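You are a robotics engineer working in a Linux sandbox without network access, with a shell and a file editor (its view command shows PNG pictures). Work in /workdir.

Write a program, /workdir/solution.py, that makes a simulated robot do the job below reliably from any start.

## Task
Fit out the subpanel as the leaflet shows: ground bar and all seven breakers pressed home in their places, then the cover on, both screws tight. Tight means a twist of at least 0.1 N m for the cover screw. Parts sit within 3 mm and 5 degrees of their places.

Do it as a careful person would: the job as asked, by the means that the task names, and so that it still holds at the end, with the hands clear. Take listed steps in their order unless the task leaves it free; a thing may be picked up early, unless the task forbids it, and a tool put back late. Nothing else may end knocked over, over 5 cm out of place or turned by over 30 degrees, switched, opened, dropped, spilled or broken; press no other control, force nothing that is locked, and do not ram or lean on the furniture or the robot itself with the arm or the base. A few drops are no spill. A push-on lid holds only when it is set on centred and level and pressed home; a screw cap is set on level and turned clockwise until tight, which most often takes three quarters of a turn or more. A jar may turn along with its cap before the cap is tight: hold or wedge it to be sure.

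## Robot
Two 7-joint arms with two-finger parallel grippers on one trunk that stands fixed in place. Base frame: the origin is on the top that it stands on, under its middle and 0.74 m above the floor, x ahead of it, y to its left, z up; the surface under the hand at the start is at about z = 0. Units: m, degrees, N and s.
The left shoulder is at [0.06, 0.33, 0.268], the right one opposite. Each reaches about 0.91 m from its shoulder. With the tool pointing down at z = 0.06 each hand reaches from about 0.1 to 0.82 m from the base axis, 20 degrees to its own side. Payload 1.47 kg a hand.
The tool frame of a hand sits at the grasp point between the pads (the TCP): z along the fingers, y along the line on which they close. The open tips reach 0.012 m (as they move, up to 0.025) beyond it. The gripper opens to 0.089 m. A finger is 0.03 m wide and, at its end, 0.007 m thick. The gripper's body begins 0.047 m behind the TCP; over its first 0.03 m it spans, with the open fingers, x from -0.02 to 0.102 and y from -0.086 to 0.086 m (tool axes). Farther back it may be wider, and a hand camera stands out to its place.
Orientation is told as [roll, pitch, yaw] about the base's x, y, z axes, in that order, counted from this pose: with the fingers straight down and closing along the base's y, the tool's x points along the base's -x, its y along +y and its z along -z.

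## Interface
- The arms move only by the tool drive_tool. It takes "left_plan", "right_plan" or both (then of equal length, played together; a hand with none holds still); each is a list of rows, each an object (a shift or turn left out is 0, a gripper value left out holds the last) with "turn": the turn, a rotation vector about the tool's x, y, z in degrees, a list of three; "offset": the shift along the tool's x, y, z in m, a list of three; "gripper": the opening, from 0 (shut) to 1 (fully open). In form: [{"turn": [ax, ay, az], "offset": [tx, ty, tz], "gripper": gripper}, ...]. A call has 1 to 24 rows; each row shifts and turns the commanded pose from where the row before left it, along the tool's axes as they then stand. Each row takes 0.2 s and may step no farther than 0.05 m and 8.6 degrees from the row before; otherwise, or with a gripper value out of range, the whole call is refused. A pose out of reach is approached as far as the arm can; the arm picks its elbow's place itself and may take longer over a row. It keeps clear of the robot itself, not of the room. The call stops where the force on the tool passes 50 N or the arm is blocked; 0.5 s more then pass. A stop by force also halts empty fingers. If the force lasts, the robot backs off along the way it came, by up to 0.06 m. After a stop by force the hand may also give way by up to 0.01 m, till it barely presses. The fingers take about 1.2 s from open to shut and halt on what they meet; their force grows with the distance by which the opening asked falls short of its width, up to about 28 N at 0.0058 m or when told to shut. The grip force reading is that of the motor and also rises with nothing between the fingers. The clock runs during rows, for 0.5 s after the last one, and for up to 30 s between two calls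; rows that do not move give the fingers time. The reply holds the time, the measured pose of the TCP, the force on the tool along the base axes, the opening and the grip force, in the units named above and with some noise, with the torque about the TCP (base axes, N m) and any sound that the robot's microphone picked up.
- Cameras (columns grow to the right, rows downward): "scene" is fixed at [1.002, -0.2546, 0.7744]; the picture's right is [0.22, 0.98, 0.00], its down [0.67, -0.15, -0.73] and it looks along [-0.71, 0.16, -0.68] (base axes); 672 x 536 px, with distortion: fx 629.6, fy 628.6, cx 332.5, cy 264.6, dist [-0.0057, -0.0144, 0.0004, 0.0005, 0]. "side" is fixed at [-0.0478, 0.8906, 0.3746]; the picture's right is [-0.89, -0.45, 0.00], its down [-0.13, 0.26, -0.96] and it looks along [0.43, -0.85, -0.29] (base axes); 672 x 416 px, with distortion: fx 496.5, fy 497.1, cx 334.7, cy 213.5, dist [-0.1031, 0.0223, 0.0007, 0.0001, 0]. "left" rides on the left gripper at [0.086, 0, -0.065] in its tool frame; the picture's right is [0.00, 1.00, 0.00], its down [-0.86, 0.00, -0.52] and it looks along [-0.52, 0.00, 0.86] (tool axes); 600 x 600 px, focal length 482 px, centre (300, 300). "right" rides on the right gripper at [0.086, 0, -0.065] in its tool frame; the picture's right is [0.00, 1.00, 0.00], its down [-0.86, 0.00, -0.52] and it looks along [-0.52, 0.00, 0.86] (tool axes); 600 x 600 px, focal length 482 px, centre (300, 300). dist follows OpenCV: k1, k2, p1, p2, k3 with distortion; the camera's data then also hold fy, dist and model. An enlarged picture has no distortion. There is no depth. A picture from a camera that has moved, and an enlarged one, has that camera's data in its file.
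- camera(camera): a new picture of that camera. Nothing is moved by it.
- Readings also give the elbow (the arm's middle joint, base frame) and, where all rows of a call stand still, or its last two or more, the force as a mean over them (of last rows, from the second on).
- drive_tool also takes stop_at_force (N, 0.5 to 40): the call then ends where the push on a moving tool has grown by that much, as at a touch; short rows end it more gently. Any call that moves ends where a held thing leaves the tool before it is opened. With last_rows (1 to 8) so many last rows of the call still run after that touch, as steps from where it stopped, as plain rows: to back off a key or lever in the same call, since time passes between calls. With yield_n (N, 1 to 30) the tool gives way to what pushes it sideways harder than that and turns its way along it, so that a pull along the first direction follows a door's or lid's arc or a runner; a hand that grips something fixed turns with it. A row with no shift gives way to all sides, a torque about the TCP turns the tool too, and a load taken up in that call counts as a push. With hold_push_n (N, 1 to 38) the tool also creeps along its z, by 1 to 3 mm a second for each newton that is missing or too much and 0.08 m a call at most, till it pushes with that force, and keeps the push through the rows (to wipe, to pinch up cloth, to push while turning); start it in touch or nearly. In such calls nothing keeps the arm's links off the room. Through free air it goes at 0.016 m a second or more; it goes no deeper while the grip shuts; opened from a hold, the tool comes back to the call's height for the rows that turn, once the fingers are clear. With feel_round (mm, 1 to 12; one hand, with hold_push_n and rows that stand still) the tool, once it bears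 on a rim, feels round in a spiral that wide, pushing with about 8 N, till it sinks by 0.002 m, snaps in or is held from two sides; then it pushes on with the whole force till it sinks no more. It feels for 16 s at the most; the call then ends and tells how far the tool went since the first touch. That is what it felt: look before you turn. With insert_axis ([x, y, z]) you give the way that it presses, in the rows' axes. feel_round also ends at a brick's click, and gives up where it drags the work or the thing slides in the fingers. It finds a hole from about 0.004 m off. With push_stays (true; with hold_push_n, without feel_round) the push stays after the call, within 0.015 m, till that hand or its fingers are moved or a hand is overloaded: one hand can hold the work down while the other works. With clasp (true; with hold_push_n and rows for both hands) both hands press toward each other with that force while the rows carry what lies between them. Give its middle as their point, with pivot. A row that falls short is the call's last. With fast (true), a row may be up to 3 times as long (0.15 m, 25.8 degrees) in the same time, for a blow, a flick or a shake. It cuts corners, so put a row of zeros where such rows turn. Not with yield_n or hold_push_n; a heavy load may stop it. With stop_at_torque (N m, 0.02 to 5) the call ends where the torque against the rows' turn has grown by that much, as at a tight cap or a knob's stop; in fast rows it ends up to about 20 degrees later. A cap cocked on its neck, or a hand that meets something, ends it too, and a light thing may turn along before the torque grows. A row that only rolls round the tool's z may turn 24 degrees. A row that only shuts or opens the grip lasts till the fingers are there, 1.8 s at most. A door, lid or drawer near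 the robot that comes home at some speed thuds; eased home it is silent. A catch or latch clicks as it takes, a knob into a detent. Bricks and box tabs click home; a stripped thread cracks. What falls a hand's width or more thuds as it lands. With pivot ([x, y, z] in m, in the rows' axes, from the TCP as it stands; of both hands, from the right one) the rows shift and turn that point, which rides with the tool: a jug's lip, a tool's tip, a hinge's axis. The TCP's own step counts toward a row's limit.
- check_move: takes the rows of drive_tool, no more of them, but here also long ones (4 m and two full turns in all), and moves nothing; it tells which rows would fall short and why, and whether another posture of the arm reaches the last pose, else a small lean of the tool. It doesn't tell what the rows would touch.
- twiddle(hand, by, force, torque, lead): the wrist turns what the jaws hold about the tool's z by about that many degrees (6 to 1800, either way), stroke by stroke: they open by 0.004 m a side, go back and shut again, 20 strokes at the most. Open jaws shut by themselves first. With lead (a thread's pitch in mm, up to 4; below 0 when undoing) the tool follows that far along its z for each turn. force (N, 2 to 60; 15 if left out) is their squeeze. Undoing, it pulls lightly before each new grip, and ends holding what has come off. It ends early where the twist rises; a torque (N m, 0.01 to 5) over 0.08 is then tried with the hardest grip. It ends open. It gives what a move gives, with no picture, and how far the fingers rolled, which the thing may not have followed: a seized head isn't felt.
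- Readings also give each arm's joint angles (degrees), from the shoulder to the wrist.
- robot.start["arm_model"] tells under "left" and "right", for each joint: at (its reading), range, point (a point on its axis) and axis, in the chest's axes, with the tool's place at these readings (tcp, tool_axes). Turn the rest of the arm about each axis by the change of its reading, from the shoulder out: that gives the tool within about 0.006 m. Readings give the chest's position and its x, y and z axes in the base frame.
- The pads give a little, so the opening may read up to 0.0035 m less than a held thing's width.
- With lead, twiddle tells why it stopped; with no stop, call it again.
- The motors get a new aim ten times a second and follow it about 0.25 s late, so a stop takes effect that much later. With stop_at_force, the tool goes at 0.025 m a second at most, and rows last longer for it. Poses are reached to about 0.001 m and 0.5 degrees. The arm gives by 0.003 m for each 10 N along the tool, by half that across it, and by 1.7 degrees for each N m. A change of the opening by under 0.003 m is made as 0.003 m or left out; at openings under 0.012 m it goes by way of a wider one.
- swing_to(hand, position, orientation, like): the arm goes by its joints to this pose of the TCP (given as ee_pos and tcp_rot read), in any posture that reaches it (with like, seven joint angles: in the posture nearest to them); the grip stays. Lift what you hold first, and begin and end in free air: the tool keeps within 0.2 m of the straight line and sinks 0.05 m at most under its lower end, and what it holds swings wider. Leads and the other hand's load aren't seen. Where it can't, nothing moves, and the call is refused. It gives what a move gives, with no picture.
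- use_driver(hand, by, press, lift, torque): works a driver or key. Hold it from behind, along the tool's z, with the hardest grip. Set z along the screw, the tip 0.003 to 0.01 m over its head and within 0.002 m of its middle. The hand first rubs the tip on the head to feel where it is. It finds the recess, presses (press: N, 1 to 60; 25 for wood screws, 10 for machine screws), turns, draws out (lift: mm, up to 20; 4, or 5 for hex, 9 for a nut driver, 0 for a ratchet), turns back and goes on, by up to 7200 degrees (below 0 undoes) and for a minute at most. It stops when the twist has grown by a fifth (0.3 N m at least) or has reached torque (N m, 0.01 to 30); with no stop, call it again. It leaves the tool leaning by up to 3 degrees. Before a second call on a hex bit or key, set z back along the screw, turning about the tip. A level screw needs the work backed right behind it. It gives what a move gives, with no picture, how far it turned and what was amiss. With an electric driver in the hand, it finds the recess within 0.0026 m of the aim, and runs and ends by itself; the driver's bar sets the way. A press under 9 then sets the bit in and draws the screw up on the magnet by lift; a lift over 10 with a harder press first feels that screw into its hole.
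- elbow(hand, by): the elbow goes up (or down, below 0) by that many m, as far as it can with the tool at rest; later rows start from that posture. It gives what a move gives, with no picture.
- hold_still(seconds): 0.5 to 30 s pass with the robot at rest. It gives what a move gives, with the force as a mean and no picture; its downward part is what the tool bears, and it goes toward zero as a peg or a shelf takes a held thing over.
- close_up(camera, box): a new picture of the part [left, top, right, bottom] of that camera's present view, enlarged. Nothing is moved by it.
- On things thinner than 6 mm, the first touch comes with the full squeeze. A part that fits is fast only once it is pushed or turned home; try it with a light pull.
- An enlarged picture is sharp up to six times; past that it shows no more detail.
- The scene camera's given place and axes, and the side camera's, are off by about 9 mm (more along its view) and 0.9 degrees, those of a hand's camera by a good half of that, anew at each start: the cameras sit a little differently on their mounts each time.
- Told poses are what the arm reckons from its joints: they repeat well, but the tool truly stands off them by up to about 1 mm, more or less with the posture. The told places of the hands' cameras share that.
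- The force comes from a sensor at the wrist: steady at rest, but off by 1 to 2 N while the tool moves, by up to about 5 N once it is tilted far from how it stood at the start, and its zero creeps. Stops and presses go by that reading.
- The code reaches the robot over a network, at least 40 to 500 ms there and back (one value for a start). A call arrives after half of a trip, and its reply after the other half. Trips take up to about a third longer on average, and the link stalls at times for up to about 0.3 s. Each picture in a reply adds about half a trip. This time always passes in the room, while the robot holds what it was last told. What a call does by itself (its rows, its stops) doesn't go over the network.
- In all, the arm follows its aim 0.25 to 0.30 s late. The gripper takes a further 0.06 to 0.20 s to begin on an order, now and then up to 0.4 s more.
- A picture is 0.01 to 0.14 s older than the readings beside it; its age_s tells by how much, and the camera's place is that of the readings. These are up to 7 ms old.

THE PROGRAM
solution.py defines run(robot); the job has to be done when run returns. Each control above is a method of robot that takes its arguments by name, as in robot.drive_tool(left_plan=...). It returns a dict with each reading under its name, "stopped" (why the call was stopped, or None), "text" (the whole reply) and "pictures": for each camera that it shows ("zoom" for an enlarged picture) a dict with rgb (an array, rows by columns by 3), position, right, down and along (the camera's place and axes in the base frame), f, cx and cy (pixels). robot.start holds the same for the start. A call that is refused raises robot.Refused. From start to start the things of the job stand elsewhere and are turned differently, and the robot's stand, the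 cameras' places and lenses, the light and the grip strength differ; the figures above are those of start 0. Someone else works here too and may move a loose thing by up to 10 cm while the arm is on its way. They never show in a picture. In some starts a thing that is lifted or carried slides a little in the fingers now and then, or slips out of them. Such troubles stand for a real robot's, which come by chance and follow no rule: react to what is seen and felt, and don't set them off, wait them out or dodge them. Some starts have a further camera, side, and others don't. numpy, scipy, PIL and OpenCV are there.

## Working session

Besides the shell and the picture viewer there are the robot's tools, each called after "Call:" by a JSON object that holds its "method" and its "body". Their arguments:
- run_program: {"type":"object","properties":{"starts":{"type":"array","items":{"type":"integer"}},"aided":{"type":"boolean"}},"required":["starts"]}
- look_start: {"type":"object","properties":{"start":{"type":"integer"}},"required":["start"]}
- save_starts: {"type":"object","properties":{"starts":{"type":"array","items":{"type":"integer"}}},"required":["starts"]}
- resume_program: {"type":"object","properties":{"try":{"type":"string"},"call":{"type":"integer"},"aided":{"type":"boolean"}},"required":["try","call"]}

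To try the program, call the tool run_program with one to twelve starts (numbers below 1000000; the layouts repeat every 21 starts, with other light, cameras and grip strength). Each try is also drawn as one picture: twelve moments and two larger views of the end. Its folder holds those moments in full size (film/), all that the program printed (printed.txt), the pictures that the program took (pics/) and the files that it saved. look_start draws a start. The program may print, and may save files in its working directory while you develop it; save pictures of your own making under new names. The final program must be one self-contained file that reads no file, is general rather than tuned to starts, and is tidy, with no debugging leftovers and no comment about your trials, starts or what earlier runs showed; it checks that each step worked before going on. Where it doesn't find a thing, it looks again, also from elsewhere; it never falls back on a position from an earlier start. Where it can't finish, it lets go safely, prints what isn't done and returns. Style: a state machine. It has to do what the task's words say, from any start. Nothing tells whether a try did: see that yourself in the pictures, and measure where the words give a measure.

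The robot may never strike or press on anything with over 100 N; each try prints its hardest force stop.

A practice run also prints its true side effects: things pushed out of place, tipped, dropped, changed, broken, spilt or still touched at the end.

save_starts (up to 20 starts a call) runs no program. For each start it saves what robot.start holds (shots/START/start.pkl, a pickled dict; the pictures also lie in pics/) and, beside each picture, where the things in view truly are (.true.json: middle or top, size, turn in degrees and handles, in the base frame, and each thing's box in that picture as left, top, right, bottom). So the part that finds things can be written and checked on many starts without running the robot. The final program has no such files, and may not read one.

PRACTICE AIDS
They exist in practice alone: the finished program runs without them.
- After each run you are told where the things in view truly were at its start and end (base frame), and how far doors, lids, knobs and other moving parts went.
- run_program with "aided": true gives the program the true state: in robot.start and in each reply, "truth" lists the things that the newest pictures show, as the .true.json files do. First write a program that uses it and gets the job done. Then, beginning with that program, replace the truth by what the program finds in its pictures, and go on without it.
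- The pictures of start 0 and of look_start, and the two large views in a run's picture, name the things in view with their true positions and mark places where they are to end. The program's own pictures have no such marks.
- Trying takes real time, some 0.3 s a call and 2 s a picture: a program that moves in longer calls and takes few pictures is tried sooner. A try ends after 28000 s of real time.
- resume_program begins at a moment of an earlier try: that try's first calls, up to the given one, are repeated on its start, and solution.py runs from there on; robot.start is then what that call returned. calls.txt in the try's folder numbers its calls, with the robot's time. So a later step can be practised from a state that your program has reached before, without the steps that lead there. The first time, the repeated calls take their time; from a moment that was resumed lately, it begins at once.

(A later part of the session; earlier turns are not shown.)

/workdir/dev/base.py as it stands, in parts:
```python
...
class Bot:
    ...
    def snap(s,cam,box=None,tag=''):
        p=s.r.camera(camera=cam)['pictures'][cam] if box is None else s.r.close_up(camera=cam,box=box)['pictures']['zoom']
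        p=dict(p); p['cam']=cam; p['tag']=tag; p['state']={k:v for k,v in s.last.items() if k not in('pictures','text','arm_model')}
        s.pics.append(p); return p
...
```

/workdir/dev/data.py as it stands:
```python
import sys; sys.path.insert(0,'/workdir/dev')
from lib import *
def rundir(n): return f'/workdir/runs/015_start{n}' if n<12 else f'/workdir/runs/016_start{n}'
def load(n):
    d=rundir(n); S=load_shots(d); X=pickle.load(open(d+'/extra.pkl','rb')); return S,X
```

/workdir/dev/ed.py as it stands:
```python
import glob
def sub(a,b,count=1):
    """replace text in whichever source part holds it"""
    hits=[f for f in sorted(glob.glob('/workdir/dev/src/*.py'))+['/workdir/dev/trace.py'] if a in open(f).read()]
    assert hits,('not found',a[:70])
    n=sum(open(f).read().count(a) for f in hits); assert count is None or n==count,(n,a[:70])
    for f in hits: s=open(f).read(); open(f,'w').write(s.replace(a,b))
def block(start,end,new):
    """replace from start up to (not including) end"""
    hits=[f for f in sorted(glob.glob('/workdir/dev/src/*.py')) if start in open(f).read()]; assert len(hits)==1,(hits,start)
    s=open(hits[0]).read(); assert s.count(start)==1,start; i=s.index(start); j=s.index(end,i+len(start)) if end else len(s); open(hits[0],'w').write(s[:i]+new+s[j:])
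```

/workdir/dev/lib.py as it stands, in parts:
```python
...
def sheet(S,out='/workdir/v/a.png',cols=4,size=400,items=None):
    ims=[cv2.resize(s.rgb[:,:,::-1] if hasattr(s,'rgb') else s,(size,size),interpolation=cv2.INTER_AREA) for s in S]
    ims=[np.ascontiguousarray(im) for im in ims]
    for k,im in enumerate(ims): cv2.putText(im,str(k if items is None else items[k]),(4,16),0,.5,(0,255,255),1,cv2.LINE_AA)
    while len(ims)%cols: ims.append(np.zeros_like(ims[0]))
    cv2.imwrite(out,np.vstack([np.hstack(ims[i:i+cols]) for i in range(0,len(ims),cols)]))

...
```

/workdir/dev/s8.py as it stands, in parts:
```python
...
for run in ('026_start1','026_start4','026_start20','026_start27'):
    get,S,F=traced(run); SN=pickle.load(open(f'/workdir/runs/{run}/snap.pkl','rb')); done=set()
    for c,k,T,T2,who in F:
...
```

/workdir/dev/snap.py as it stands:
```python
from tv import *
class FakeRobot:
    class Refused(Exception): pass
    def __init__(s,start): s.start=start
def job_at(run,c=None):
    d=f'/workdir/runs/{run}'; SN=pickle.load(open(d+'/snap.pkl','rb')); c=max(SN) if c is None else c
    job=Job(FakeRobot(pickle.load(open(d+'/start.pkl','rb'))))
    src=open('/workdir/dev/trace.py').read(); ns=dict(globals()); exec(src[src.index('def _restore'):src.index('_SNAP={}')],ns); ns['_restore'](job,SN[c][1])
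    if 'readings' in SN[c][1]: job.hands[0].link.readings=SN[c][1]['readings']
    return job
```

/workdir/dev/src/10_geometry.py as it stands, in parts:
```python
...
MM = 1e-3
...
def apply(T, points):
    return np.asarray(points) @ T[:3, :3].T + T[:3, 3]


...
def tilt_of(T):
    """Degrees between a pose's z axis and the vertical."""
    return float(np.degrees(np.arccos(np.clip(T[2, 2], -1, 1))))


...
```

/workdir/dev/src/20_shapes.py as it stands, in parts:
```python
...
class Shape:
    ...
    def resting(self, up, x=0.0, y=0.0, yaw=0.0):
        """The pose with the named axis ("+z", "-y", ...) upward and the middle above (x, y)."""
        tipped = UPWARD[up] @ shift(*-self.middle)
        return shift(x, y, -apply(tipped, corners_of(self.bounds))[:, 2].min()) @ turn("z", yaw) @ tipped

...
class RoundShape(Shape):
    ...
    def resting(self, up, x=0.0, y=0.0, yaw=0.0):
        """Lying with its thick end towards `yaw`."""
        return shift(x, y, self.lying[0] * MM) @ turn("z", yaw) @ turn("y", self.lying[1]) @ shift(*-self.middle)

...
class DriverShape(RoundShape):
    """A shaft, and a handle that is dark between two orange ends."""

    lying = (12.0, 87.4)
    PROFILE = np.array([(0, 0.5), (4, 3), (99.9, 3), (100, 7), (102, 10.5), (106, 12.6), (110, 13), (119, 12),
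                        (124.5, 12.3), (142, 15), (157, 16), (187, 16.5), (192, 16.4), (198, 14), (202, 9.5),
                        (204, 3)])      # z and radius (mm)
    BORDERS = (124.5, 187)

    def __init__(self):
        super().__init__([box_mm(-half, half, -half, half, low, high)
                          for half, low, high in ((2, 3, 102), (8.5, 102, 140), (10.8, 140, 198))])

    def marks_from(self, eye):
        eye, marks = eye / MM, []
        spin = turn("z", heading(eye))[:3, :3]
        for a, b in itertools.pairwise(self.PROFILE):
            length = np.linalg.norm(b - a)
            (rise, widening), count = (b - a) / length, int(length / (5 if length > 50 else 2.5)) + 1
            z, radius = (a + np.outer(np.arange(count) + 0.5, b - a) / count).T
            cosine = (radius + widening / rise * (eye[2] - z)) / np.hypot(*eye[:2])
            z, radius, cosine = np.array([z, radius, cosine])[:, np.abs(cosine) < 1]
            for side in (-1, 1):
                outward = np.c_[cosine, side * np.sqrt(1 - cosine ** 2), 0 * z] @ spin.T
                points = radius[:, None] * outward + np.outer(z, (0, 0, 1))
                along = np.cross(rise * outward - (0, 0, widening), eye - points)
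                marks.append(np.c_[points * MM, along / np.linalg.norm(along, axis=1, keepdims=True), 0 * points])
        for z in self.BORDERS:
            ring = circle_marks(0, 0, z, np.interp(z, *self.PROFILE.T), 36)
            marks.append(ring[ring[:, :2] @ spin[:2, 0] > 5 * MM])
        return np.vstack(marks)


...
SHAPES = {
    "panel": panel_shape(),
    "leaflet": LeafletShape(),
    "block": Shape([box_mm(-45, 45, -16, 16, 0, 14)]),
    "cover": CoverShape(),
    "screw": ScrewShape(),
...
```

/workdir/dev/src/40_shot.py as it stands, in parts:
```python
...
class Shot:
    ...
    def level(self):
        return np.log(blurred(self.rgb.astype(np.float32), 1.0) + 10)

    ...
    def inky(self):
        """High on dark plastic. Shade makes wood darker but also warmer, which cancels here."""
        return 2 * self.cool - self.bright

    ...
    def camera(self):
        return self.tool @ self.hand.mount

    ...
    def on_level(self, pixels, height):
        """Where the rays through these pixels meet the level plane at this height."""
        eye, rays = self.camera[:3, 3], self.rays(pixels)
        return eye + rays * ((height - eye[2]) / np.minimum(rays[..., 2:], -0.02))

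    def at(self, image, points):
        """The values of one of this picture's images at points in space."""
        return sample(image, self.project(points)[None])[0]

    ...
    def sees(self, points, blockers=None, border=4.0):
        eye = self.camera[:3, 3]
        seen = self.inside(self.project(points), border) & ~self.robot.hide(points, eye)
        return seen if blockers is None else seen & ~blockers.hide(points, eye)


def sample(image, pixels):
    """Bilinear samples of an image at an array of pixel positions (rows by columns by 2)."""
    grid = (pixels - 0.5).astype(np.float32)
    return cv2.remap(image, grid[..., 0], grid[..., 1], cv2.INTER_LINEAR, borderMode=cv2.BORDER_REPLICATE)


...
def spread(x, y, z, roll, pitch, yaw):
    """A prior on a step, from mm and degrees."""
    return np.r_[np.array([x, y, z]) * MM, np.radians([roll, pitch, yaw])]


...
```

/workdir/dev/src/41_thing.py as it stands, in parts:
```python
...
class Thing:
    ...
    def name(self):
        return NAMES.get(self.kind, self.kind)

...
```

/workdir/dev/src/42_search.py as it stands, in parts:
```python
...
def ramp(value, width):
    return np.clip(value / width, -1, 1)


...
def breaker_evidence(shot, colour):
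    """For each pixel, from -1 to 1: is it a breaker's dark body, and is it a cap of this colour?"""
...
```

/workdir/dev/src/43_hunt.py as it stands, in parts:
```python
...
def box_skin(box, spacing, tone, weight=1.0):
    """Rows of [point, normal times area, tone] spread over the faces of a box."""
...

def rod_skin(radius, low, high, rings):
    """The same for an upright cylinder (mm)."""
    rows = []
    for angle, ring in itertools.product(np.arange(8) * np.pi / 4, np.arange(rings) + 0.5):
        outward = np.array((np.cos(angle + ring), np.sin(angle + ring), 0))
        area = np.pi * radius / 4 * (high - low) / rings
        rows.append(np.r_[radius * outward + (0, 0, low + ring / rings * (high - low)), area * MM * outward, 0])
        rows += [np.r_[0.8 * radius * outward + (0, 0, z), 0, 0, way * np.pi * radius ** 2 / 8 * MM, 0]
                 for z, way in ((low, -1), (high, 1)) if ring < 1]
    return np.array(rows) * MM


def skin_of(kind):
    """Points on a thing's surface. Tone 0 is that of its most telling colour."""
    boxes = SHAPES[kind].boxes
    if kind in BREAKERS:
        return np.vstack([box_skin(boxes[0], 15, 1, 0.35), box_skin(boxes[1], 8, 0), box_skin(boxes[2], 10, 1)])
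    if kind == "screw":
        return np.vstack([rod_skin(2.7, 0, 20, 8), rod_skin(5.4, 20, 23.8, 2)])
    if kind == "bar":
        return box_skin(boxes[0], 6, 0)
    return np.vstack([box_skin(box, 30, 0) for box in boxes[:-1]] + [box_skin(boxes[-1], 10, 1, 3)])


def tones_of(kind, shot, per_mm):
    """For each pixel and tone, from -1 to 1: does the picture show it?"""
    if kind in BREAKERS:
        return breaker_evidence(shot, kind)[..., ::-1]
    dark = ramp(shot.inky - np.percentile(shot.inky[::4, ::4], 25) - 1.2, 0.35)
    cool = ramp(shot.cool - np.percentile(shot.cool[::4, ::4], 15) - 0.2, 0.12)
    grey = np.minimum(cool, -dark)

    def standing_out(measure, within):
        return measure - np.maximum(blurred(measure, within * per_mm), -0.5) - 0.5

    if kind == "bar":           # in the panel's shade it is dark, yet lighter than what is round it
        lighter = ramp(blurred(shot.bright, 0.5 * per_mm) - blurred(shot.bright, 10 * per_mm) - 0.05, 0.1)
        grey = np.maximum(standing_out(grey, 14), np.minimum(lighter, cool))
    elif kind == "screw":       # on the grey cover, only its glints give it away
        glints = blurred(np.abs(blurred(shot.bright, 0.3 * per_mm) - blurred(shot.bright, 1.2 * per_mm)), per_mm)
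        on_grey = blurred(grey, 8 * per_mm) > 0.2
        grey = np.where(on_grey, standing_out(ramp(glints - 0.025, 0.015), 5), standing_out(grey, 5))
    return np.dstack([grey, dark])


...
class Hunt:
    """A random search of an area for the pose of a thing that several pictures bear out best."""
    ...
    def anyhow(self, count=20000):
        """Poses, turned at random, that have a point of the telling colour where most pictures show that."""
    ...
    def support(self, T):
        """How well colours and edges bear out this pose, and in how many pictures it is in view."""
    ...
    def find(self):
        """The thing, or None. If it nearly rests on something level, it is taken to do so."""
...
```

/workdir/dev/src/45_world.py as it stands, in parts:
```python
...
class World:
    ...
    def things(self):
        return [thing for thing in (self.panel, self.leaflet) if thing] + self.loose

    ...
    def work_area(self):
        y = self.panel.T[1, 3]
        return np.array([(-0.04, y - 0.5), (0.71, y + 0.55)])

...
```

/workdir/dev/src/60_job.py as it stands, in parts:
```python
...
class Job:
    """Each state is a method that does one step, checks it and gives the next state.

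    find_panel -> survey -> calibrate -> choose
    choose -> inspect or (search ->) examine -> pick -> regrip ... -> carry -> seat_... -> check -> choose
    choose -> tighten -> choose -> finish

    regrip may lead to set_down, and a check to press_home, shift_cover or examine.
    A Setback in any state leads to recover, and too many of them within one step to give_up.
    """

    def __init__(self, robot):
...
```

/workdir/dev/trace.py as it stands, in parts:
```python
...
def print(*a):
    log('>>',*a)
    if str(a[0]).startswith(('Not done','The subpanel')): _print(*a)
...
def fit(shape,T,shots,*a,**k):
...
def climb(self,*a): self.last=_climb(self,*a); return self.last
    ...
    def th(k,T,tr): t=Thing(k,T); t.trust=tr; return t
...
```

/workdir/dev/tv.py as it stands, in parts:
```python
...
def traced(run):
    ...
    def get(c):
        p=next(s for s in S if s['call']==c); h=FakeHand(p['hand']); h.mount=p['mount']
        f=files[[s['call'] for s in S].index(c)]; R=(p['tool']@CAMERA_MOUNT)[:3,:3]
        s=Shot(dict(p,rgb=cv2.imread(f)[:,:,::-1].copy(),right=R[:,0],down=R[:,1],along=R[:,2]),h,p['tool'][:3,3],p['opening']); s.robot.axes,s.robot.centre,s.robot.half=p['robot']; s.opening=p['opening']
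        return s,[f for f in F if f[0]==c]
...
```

View /workdir/v/a.png

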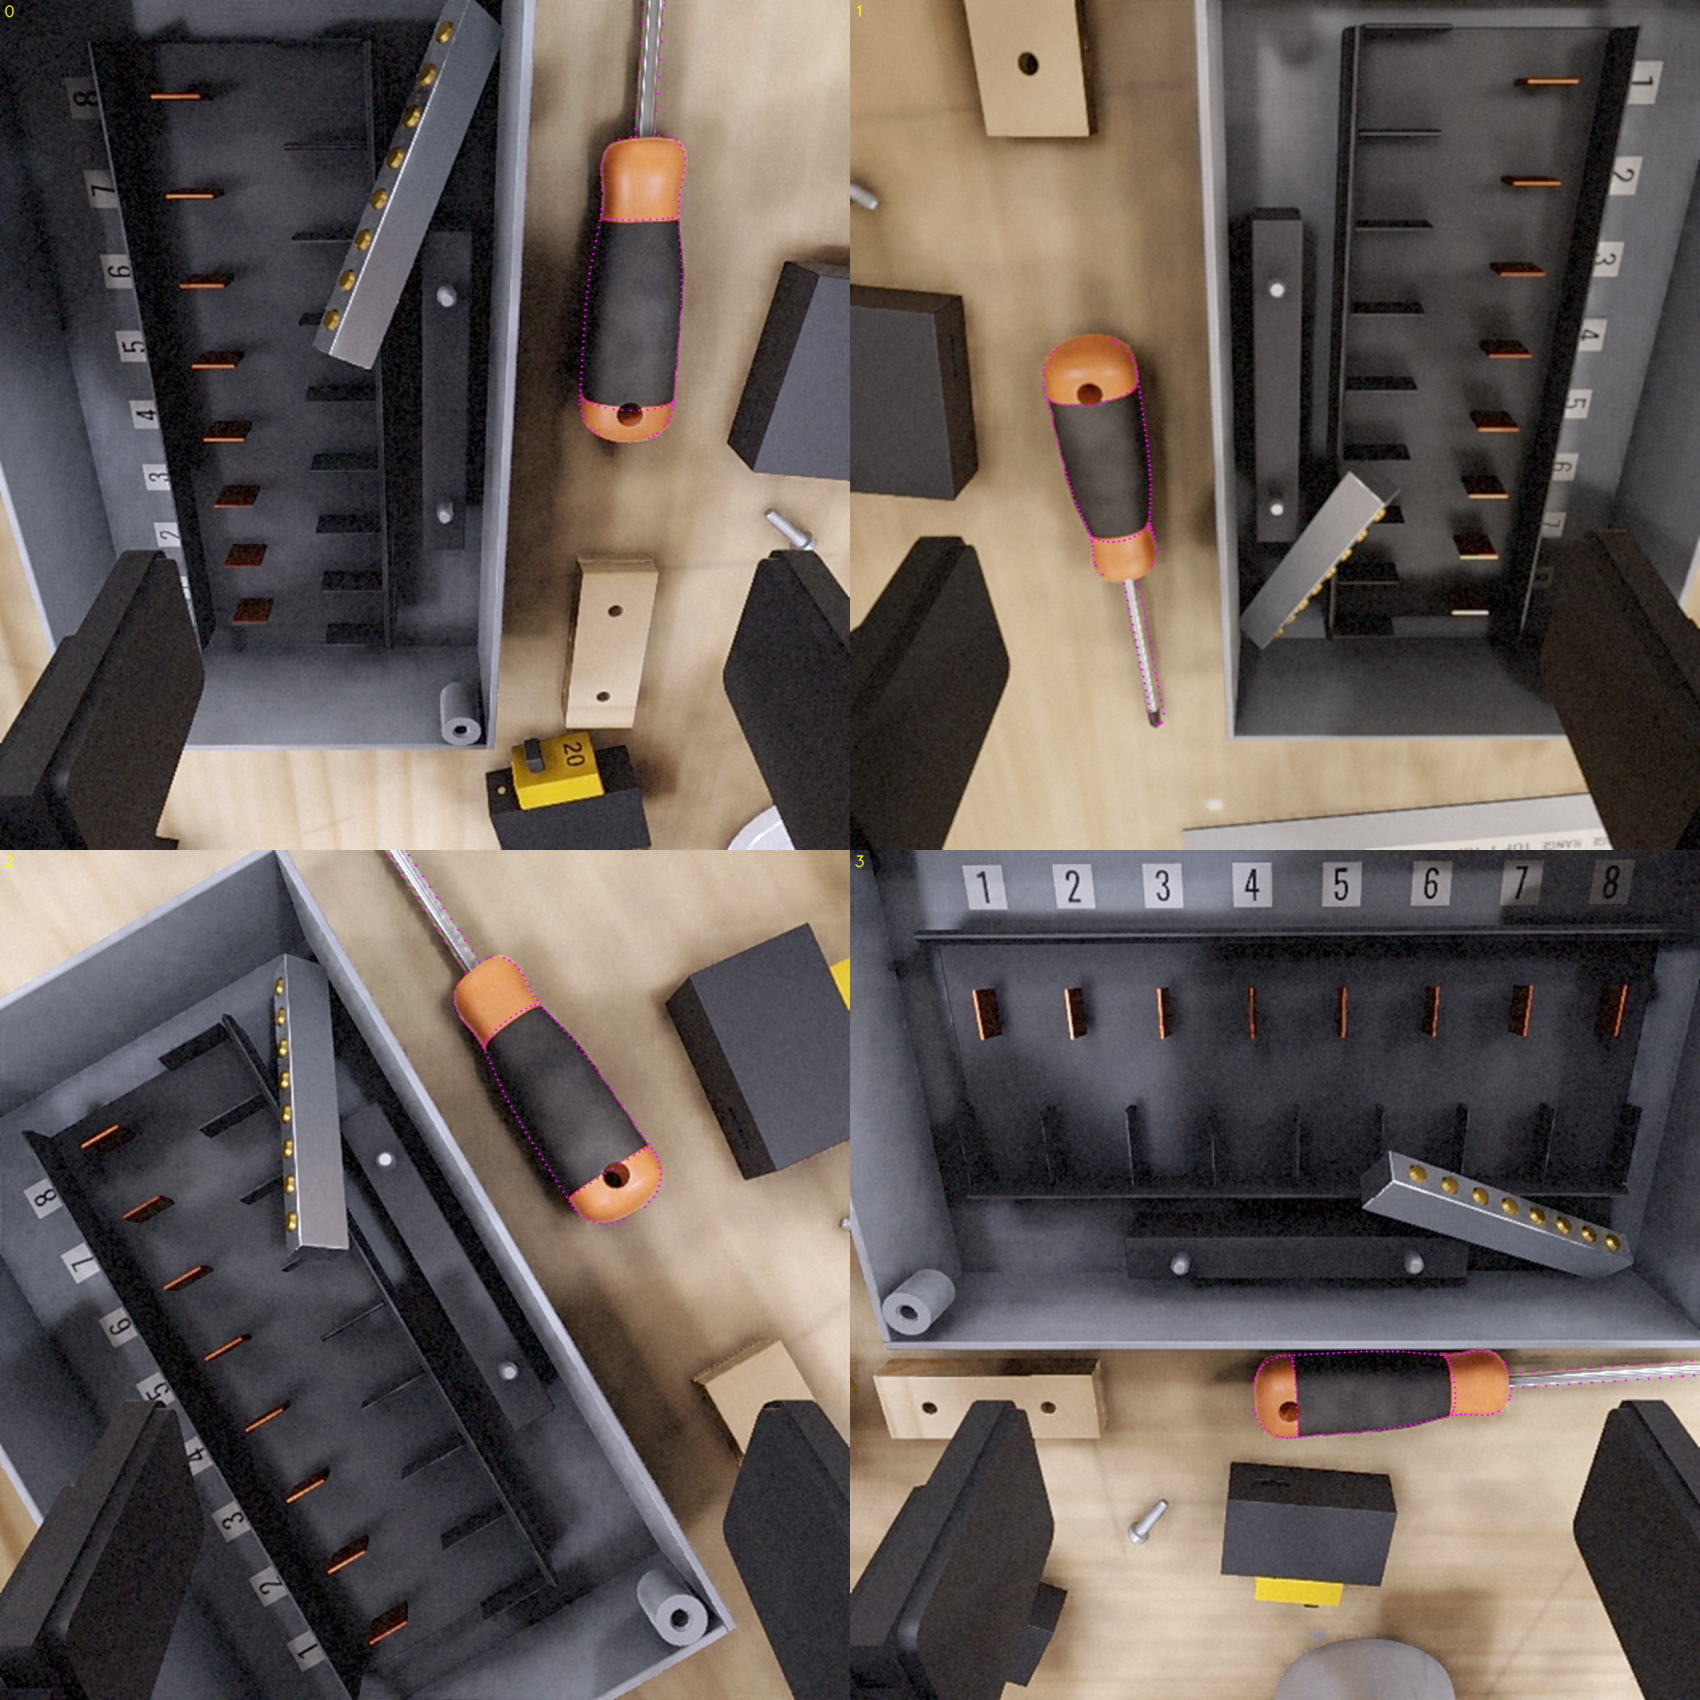

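```bash
cd /workdir/dev; cat > e11.py <<'E'
from ed import *
sub('''    PROFILE = np.array([(0, 0.5), (4, 3), (99.9, 3), (100, 7), (102, 10.5), (106, 12.6), (110, 13), (119, 12),
                        (124.5, 12.3), (142, 15), (157, 16), (187, 16.5), (192, 16.4), (198, 14), (202, 9.5),
                        (204, 3)])      # z and radius (mm)''','''    PROFILE = np.array([(0, 0.5), (4, 2.9), (10, 2.9), (99.9, 2.9), (100, 7), (102, 10.5), (106, 12.7), (110, 13.1),
                        (119, 12), (124.5, 12.3), (142, 15.3), (157, 15.9), (187, 16.3), (192, 16.4), (198, 14.2),
                        (202, 9.5), (204, 3)])      # z and radius (mm)''')
sub("int(length / (5 if length > 50 else 2.5)) + 1","int(length / (12 if length > 50 else 2.5)) + 1")
sub("def rod_skin(radius, low, high, rings):","def rod_skin(radius, low, high, rings, tone=0):")
sub("area * MM * outward, 0])","area * MM * outward, tone / MM])")
sub("way * np.pi * radius ** 2 / 8 * MM, 0]\n","way * np.pi * radius ** 2 / 8 * MM, tone / MM]\n")
sub('''    if kind == "bar":
        return box_skin(boxes[0], 6, 0)
''','''    if kind == "driver":
        return np.vstack([rod_skin(12, 102, 123, 4), rod_skin(14.5, 127, 185, 6, 1)[:, None].squeeze(1), rod_skin(15, 189, 201, 3)])
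    if kind == "bar":
        return box_skin(boxes[0], 6, 0)
''')
sub("rod_skin(14.5, 127, 185, 6, 1)[:, None].squeeze(1)","rod_skin(14.5, 127, 185, 6, 1)")
sub('''    dark = ramp(shot.inky - np.percentile(shot.inky[::4, ::4], 25) - 1.2, 0.35)
''','''    if kind == "driver":
        red, green, blue = np.moveaxis(shot.level, -1, 0)
        orange = ramp(np.minimum(red - green - 0.35, green - blue - 0.35), 0.1)
        return np.dstack([orange, np.minimum(breaker_evidence(shot, "red")[..., 0], -orange)])
    dark = ramp(shot.inky - np.percentile(shot.inky[::4, ::4], 25) - 1.2, 0.35)
''')
E
python e11.py; cat > w4.py <<'E'
from data import *
import time
ims=[]
for n in range(21):
    S,X=load(n); tr=[t for t in X['truth'].values() if 'driver' in t['name']] if isinstance(next(iter(X['truth'].values())),dict) else None
    if n==0: print(X['tags'], list(X['truth'])[:3])
    t=tr[0]; T=SHAPES['driver'].resting('+z',*t['centre'][:2],t['yaw']+180)
    pts=apply(T,[(0,0,.112),(0,0,.155),(0,0,.197)])
    see=[s for s in S if s.sees(pts).all()]
    out=[]
    for s in see[:4]:
        lv=s.at(s.level,pts); md=np.median(s.level[::4,::4].reshape(-1,3),0)
        out.append(f"{s.hand.name[0]} rg {lv[0,0]-lv[0,1]:.2f} gb {lv[0,1]-lv[0,2]:.2f}")
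    print(n,len(see),out)
    if n in(0,2,5,9,12,14,17,20):
        s=see[0]; tn=tones_of('driver',s,1); im=s.rgb[:,:,::-1].copy(); im[tn[...,0]>0]=(255,0,255); im[tn[...,1]>0]=im[tn[...,1]>0]//2+np.uint8((0,100,0)); ims.append(im)
sheet(ims,cols=4,size=450)
E
python w4.py
```

```text
[('survey', (0.17, -0.42, 0)), ('survey', (0.5, -0.42, 0)), ('survey', (0.5, -0.18, 0)), ('survey', (0.17, -0.18, 0)), ('survey', (0.17, 0.06, 0)), ('survey', (0.5, 0.06, 0)), ('survey', (0.5, 0.3, 0)), ('survey', (0.17, 0.3, 0)), ('calib', (np.float64(0.345), np.float64(-0.06), np.float64(0.0))), ('calib', (np.float64(0.345), np.float64(-0.13), np.float64(0.0))), ('calib', (np.float64(0.32999999999999996), np.float64(0.0), np.float64(0.0))), ('calib', (np.float64(0.345), np.float64(-0.06), np.float64(0.0))), ('calib', (np.float64(0.345), np.float64(-0.06), np.float64(0.0))), ('calib', (np.float64(0.345), np.float64(-0.06), np.float64(0.0))), ('calib', (np.float64(0.345), np.float64(-0.13), np.float64(0.0))), ('calib', (np.float64(0.32999999999999996), np.float64(0.0), np.float64(0.0))), ('calib', (np.float64(0.345), np.float64(-0.06), np.float64(0.0))), ('calib', (np.float64(0.345), np.float64(-0.06), np.float64(0.0))), ('steel cover', (np.float64(0.38138233676825917), np.float64(-0.3587135274259954), np.float64(0.011))), ('blue breaker', (np.float64(0.09838233676825915), np.float64(-0.09971352742599536), np.float64(0.013))), ('cover screw', (np.float64(0.47638233676825914), np.float64(0.03928647257400463), np.float64(0.004))), ('cover screw', (np.float64(0.2623823367682592), np.float64(0.11028647257400463), np.float64(0.004))), ('red double breaker', (np.float64(0.44738233676825917), np.float64(0.11528647257400464), np.float64(0.027))), ('yellow breaker', (np.float64(0.12238233676825915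), np.float64(0.16828647257400464), np.float64(0.013))), ('yellow breaker', (np.float64(0.34738233676825914), np.float64(0.17328647257400465), np.float64(0.013))), ('green breaker', (np.float64(0.22338233676825914), np.float64(0.18628647257400463), np.float64(0.013))), ('yellow breaker', (np.float64(0.22238233676825914), np.float64(0.2912864725740046), np.float64(0.035))), ('ground bar', (np.float64(0.3433823367682592), np.float64(0.3072864725740046), np.float64(0.006))), ('blue breaker', (np.float64(0.21438233676825913), np.float64(0.3842864725740046), np.float64(0.013)))] [('steel cover', 0.38, -0.362, 0.011), ('red double breaker', 0.446, 0.112, 0.027), ('yellow breaker', 0.346, 0.17, 0.013)]
0 13 ['r rg 0.54 gb 0.75', 'l rg 0.40 gb 0.74', 'r rg 0.39 gb 0.61', 'r rg 0.37 gb 0.61']
1 9 ['l rg 0.58 gb 0.85', 'l rg 0.48 gb 0.80', 'r rg 0.38 gb 0.51', 'r rg 0.54 gb 0.65']
2 7 ['l rg 0.33 gb 0.59', 'l rg 0.43 gb 0.74', 'l rg 0.51 gb 0.73', 'l rg 0.43 gb 0.64']
3 12 ['r rg 0.35 gb 0.49', 'l rg 0.35 gb 0.59', 'r rg 0.39 gb 0.55', 'r rg 0.38 gb 0.52']
4 3 ['l rg 0.44 gb 0.74', 'l rg 0.47 gb 0.75', 'l rg 0.41 gb 0.53']
5 6 ['l rg 0.43 gb 0.58', 'l rg 0.38 gb 0.60', 'l rg 0.35 gb 0.55', 'l rg 0.45 gb 0.66']
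6 7 ['l rg 0.41 gb 0.65', 'l rg 0.44 gb 0.75', 'l rg 0.49 gb 0.75', 'l rg 0.43 gb 0.71']
7 13 ['r rg 0.28 gb 0.60', 'l rg 0.39 gb 0.70', 'r rg 0.30 gb 0.59', 'r rg 0.29 gb 0.53']
8 6 ['l rg 0.40 gb 0.56', 'l rg 0.42 gb 0.60', 'l rg 0.46 gb 0.62', 'l rg 0.49 gb 0.62']
9 6 ['l rg 0.33 gb 0.41', 'l rg 0.40 gb 0.61', 'l rg 0.42 gb 0.54', 'l rg 0.46 gb 0.58']
10 13 ['r rg 0.44 gb 0.60', 'l rg 0.44 gb 0.64', 'r rg 0.46 gb 0.67', 'r rg 0.43 gb 0.58']
11 13 ['r rg 0.25 gb 0.71', 'l rg 0.48 gb 0.76', 'r rg 0.25 gb 0.73', 'r rg 0.30 gb 0.67']
12 11 ['r rg 0.77 gb 0.89', 'l rg 0.47 gb 0.74', 'r rg 0.47 gb 0.75', 'r rg 0.43 gb 0.59']
13 14 ['r rg 0.51 gb 0.72', 'l rg 0.52 gb 0.76', 'r rg 0.53 gb 0.79', 'r rg 0.53 gb 0.75']
14 13 ['r rg 0.50 gb 0.65', 'l rg 0.42 gb 0.62', 'r rg 0.55 gb 0.74', 'r rg 0.41 gb 0.63']
15 8 ['l rg 0.43 gb 0.69', 'l rg 0.49 gb 0.74', 'l rg 0.47 gb 0.73', 'l rg 0.44 gb 0.74']
16 9 ['l rg 0.55 gb 0.77', 'l rg 0.40 gb 0.58', 'r rg 0.56 gb 0.79', 'r rg 0.54 gb 0.79']
17 2 ['l rg 0.48 gb 0.62', 'l rg 0.38 gb 0.49']
18 4 ['l rg 0.48 gb 0.83', 'l rg 0.50 gb 0.79', 'l rg 0.42 gb 0.46', 'l rg 0.37 gb 0.42']
19 11 ['l rg 0.43 gb 0.67', 'l rg 0.55 gb 0.83', 'r rg 0.64 gb 0.87', 'r rg 0.62 gb 0.88']
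20 7 ['l rg 0.51 gb 0.80', 'l rg 0.49 gb 0.87', 'r rg 0.58 gb 0.88', 'r rg 0.62 gb 0.93']
```

View /workdir/v/a.png

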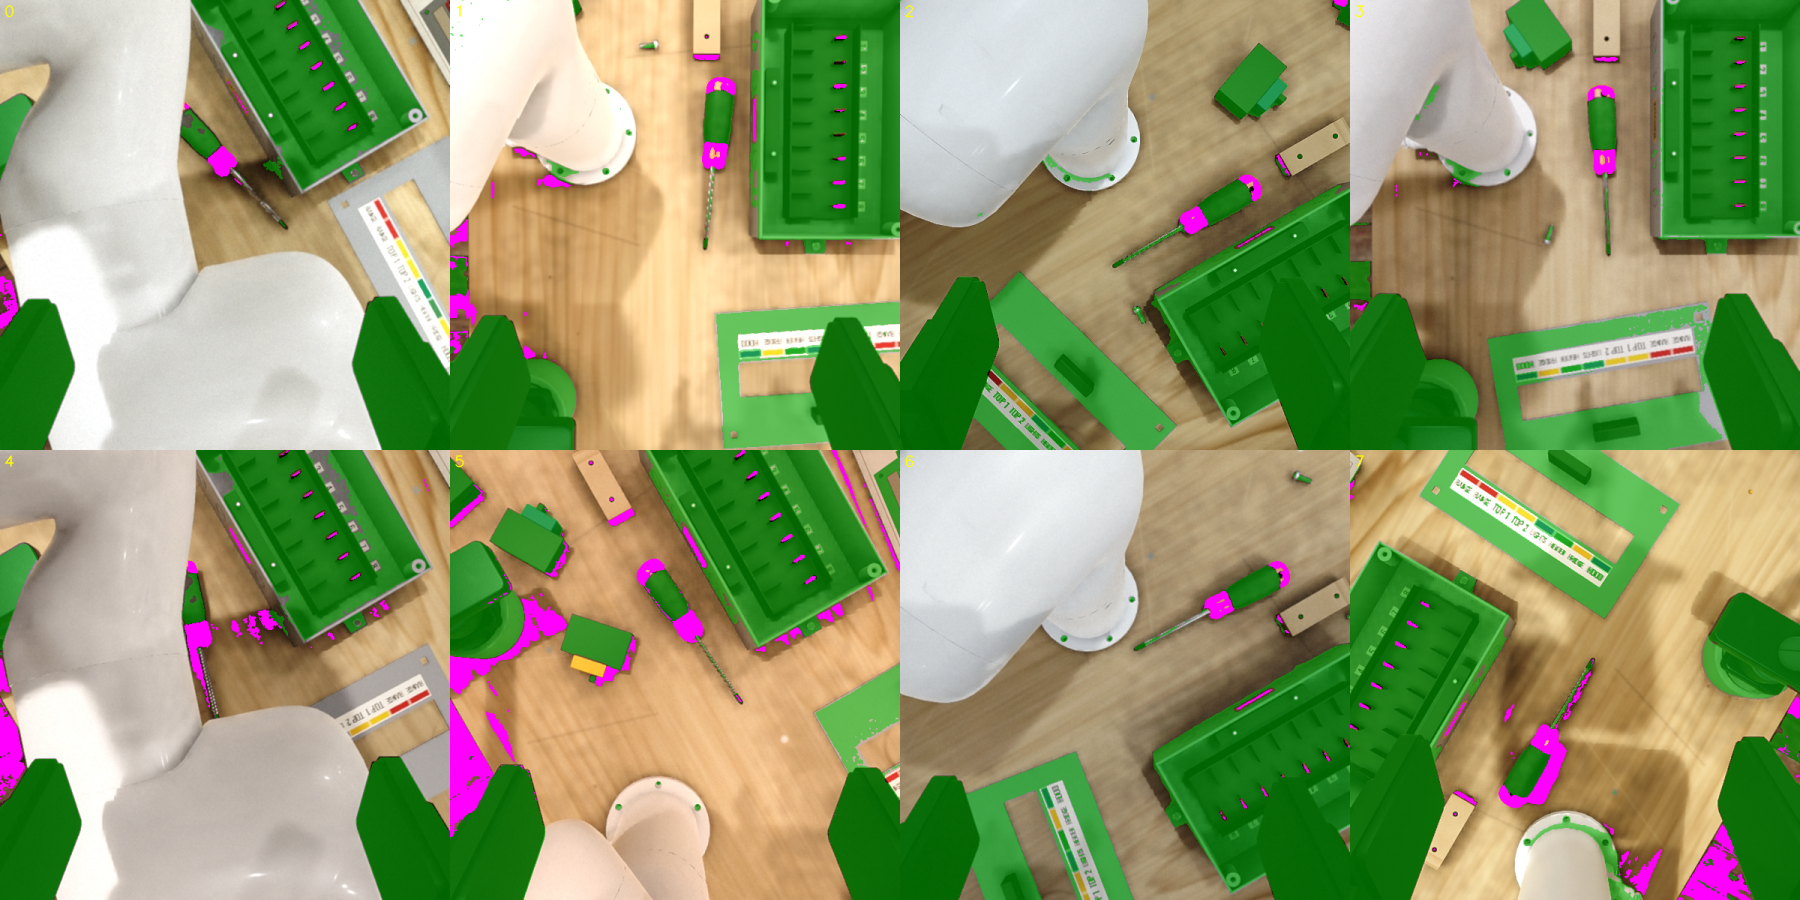

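```bash
cd /workdir/dev; cat > w5.py <<'E'
from data import *
from scipy.optimize import minimize
P=[];N=[];rng=np.random.default_rng(0); sh=SHAPES['driver']; skin=skin_of('driver'); tilts=[]
for n in range(21):
    S,X=load(n); t=[t for t in X['truth'].values() if 'driver' in t['name']][0]; T=sh.resting('+z',*t['centre'][:2],t['yaw']+180)
    see=[s for s in S if s.sees(apply(T,[(0,0,.112),(0,0,.155),(0,0,.197)])).all()]
    good=[]
    for s in see:
        T2,share=fit(sh,T,[s])
        if share<.6: continue
        good.append(s)
        k=skin[skin[:,6]==0]; p=apply(T2,k[:,:3]); nn=k[:,3:6]@T2[:3,:3].T; nn/=np.linalg.norm(nn,axis=1,keepdims=True); v=s.camera[:3,3]-p; v/=np.linalg.norm(v,axis=1,keepdims=True)
        m=((nn*v).sum(1)>.5)&(np.abs(k[:,5])<1e-9)
        f=lambda lv:np.c_[lv[:,0]-lv[:,1],lv[:,1]-lv[:,2],lv[:,0]-np.percentile(s.level[::4,::4,0],75)]
        P.append(f(s.at(s.level,p[m])))
        px=rng.uniform(0,600,(1500,2)); w=s.on_level(px,0); ok=(np.linalg.norm(w-T2[:3,3]-.15*T2[:3,2],axis=1)>.06)&(w[:,0]>0)&(w[:,0]<.7)
        N.append(f(sample(s.level,px[None])[0][ok]))
    if len(good)>2:
        T2,share=fit(sh,fit(sh,T,good)[0],good,spread(5,5,5,5,5,5)); print(n,len(good),round(share,2),apply(T2,sh.middle)*1000,round(tilt_of(T2),1),t['centre'])
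P=np.vstack(P);N=np.vstack(N); print(len(P),len(N)); print(np.percentile(P,[2,10,50,90,98],axis=0))
import matplotlib; matplotlib.use('Agg'); import matplotlib.pyplot as plt
fig,ax=plt.subplots(1,2,figsize=(16,7))
ax[0].plot(N[:,2],N[:,0],'k,'); ax[0].plot(P[:,2],P[:,0],'r.',ms=1); ax[1].plot(N[:,1],N[:,0],'k,'); ax[1].plot(P[:,1],P[:,0],'r.',ms=1); [a.grid() for a in ax]; plt.tight_layout(); plt.savefig('/workdir/v/a.png',dpi=80)
E
python w5.py
```

```text
0 11 0.74 [ 214.09 -125.93   12.28] 86.7 [0.215, -0.126, 0.015]
1 8 0.73 [205.81 143.54  12.37] 86.2 [0.206, 0.143, 0.015]
2 5 0.82 [216.24 288.38  10.72] 86.4 [0.217, 0.289, 0.015]
3 10 0.75 [ 214.74 -101.82   12.53] 86.4 [0.215, -0.102, 0.015]
4 3 0.78 [171.46 348.66  12.76] 86.2 [0.172, 0.348, 0.015]
5 6 0.84 [211.21 378.62  12.09] 86.6 [0.211, 0.378, 0.015]
6 7 0.78 [201.08 297.19  12.09] 86.4 [0.201, 0.297, 0.015]
7 12 0.8 [ 217.66 -114.64   12.12] 86.4 [0.218, -0.115, 0.015]
8 6 0.85 [173.04 249.68  13.56] 86.4 [0.174, 0.249, 0.015]
9 5 0.8 [205.84 281.59  13.12] 86.5 [0.206, 0.282, 0.015]
10 11 0.75 [219.41 -45.73  12.31] 86.4 [0.22, -0.046, 0.015]
11 11 0.81 [ 222.86 -118.49   11.61] 86.3 [0.223, -0.119, 0.015]
12 11 0.75 [ 164.35 -134.81   12.04] 86.2 [0.164, -0.135, 0.015]
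13 13 0.71 [194.32 -36.41  11.98] 86.7 [0.195, -0.036, 0.015]
14 10 0.75 [ 213.95 -147.51   11.89] 86.4 [0.215, -0.147, 0.015]
15 8 0.78 [219.06 366.49  12.3 ] 86.5 [0.22, 0.366, 0.015]
16 9 0.76 [158.34 100.81  12.55] 86.7 [0.159, 0.099, 0.015]
18 4 0.85 [176.22 397.04  11.74] 86.1 [0.176, 0.396, 0.015]
19 11 0.76 [177.68  99.86  11.65] 86.4 [0.178, 0.099, 0.015]
20 7 0.71 [159.1  195.99  12.58] 86.6 [0.16, 0.196, 0.015]
2966 231287
[[ 0.23  0.29 -0.49]
 [ 0.36  0.48 -0.2 ]
 [ 0.51  0.72  0.07]
 [ 0.78  0.96  0.25]
 [ 0.94  1.06  0.43]]Traceback (most recent call last):
  File "/workdir/dev/w5.py", line 21, in <module>
    import matplotlib; matplotlib.use('Agg'); import matplotlib.pyplot as plt
    ^^^^^^^^^^^^^^^^^
ModuleNotFoundError: No module named 'matplotlib'
```

View /workdir/v/a.png

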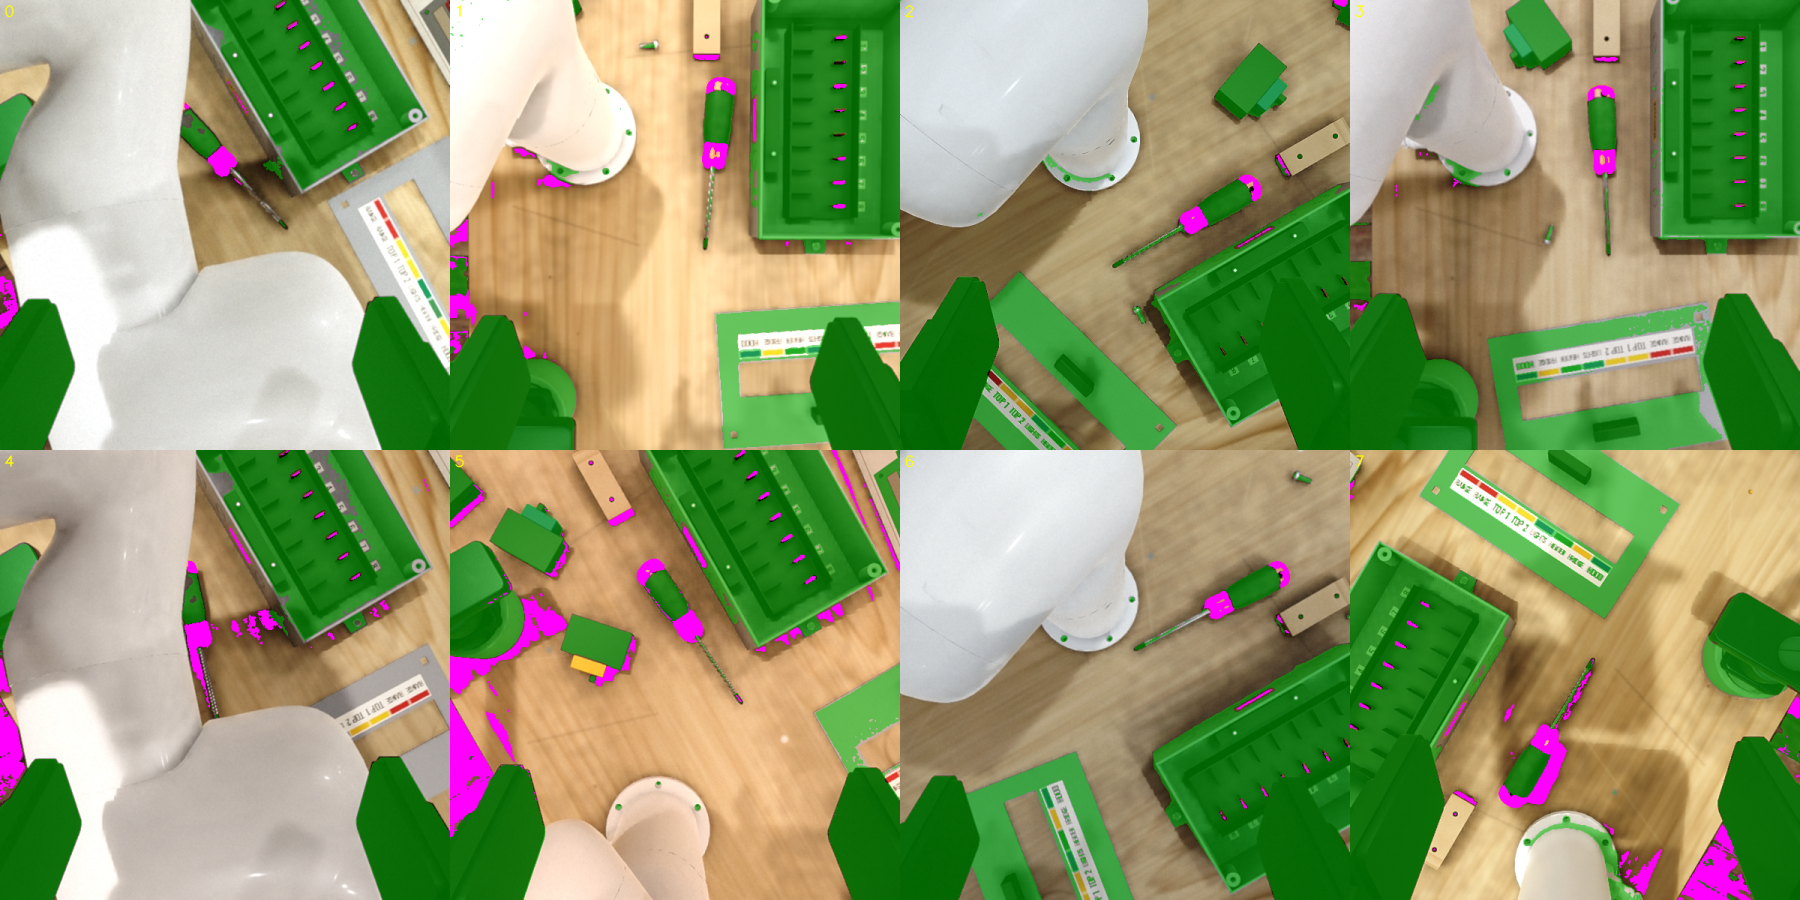

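```bash
cd /workdir/dev; sed -i 's/lying = (12.0, 87.4)/lying = (12.2, 86.4)/' src/20_shapes.py; python - <<'E'
s=open('w5.py').read(); s=s[:s.index('import matplotlib')].replace("    if len(good)>2:","    if 0:")
s+='''
for a in (0,.1,.2,.3,.4):
  for b in (0,.5):
    f=lambda X:(X[:,0]+b*X[:,1])/(1+b)+a*X[:,2]
    ok=lambda X,t:(f(X)>t)&(X[:,1]>.3)&(X[:,0]>.2)
    t=np.percentile(f(P),8); print(a,b,round(t,2),round(ok(P,t).mean(),3),round(ok(N,t).mean(),4))
'''
exec(s)
E
```

```text
3006 235238
[[ 0.23  0.29 -0.49]
 [ 0.35  0.48 -0.2 ]
 [ 0.51  0.72  0.07]
 [ 0.77  0.95  0.25]
 [ 0.94  1.06  0.43]]
0 0 0.34 0.919 0.0208
0 0.5 0.39 0.919 0.0359
0.1 0 0.36 0.919 0.0046
0.1 0.5 0.4 0.92 0.0108
0.2 0 0.37 0.918 0.0016
0.2 0.5 0.41 0.919 0.004
0.3 0 0.38 0.917 0.001
0.3 0.5 0.42 0.919 0.0026
0.4 0 0.39 0.916 0.0008
0.4 0.5 0.42 0.919 0.0023
```

```bash
cd /workdir/dev; cat > e12.py <<'E'
from ed import *
sub('''        orange = ramp(np.minimum(red - green - 0.35, green - blue - 0.35), 0.1)
''','''        glow = red - green + (red - np.percentile(red[::4, ::4], 75)) / 4       # wood in shade is as warm, but darker
        orange = ramp(np.minimum(glow - 0.32, green - blue - 0.25), 0.1)
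''')
E
python e12.py; cat > w6.py <<'E'
from snap import *
import time,json
truth={0:(215,-126),1:(206,143),2:(217,289),4:(172,348),8:(174,249),10:(220,-46),11:(223,-119),17:(147,451)}
for n in (21,22,23,25,29,31,32,38):
    run=f'029_start{n}'; get,S,F=traced(run); SN=pickle.load(open(f'/workdir/runs/{run}/snap.pkl','rb'))
    c0=min(c for c in SN if SN[c][0]=='survey'); c1=min(c for c in SN if SN[c][0]=='calibrate'); c2=min(c for c in SN if c>c1)
    job=job_at(run,c2); W=job.world
    shots=[get(s['call'])[0] for s in S if c0<s['call']<=c1]
    for s in shots: s.hand.mount=next(h.mount for h in job.hands if h.name==s.hand.name)
    t=time.time(); H=Hunt('driver',shots,W.work_area(),W.robot,[x.solid for x in W.things()]); th=H.find()
    T=th.T if th else H.climb(H.anyhow())
    print(n,len(shots),bool(th),apply(T,H.shape.middle)*1000,truth[n%21],round(tilt_of(T),1),np.round(H.support(T),2),round(time.time()-t,1))
E
python w6.py
```

```text
21 7 False [ 215.53 -126.73   10.81] (215, -126) 86.4 [0.84 0.74 1.19] 38.0
22 6 True [206.53 142.82  13.42] (206, 143) 85.9 [0.87 0.75 1.54] 12.6
23 6 True [217.25 290.11   9.65] (217, 289) 84.7 [0.78 0.68 1.23] 12.5
25 7 True [170.95 348.05  12.19] (172, 348) 86.4 [0.73 0.73 1.66] 13.2
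29 6 True [173.33 252.1    9.73] (174, 249) 82.6 [0.76 0.72 1.41] 12.0
31 8 True [218.7  -46.85  12.66] (220, -46) 84.7 [0.9  0.74 1.42] 14.4
32 7 False [287.2  -92.29  56.1 ] (223, -119) 92.4 [0.48 0.29 1.62] 35.3
38 6 True [145.89 451.35  12.2 ] (147, 451) 86.4 [0.9  0.81 1.74] 12.7
```

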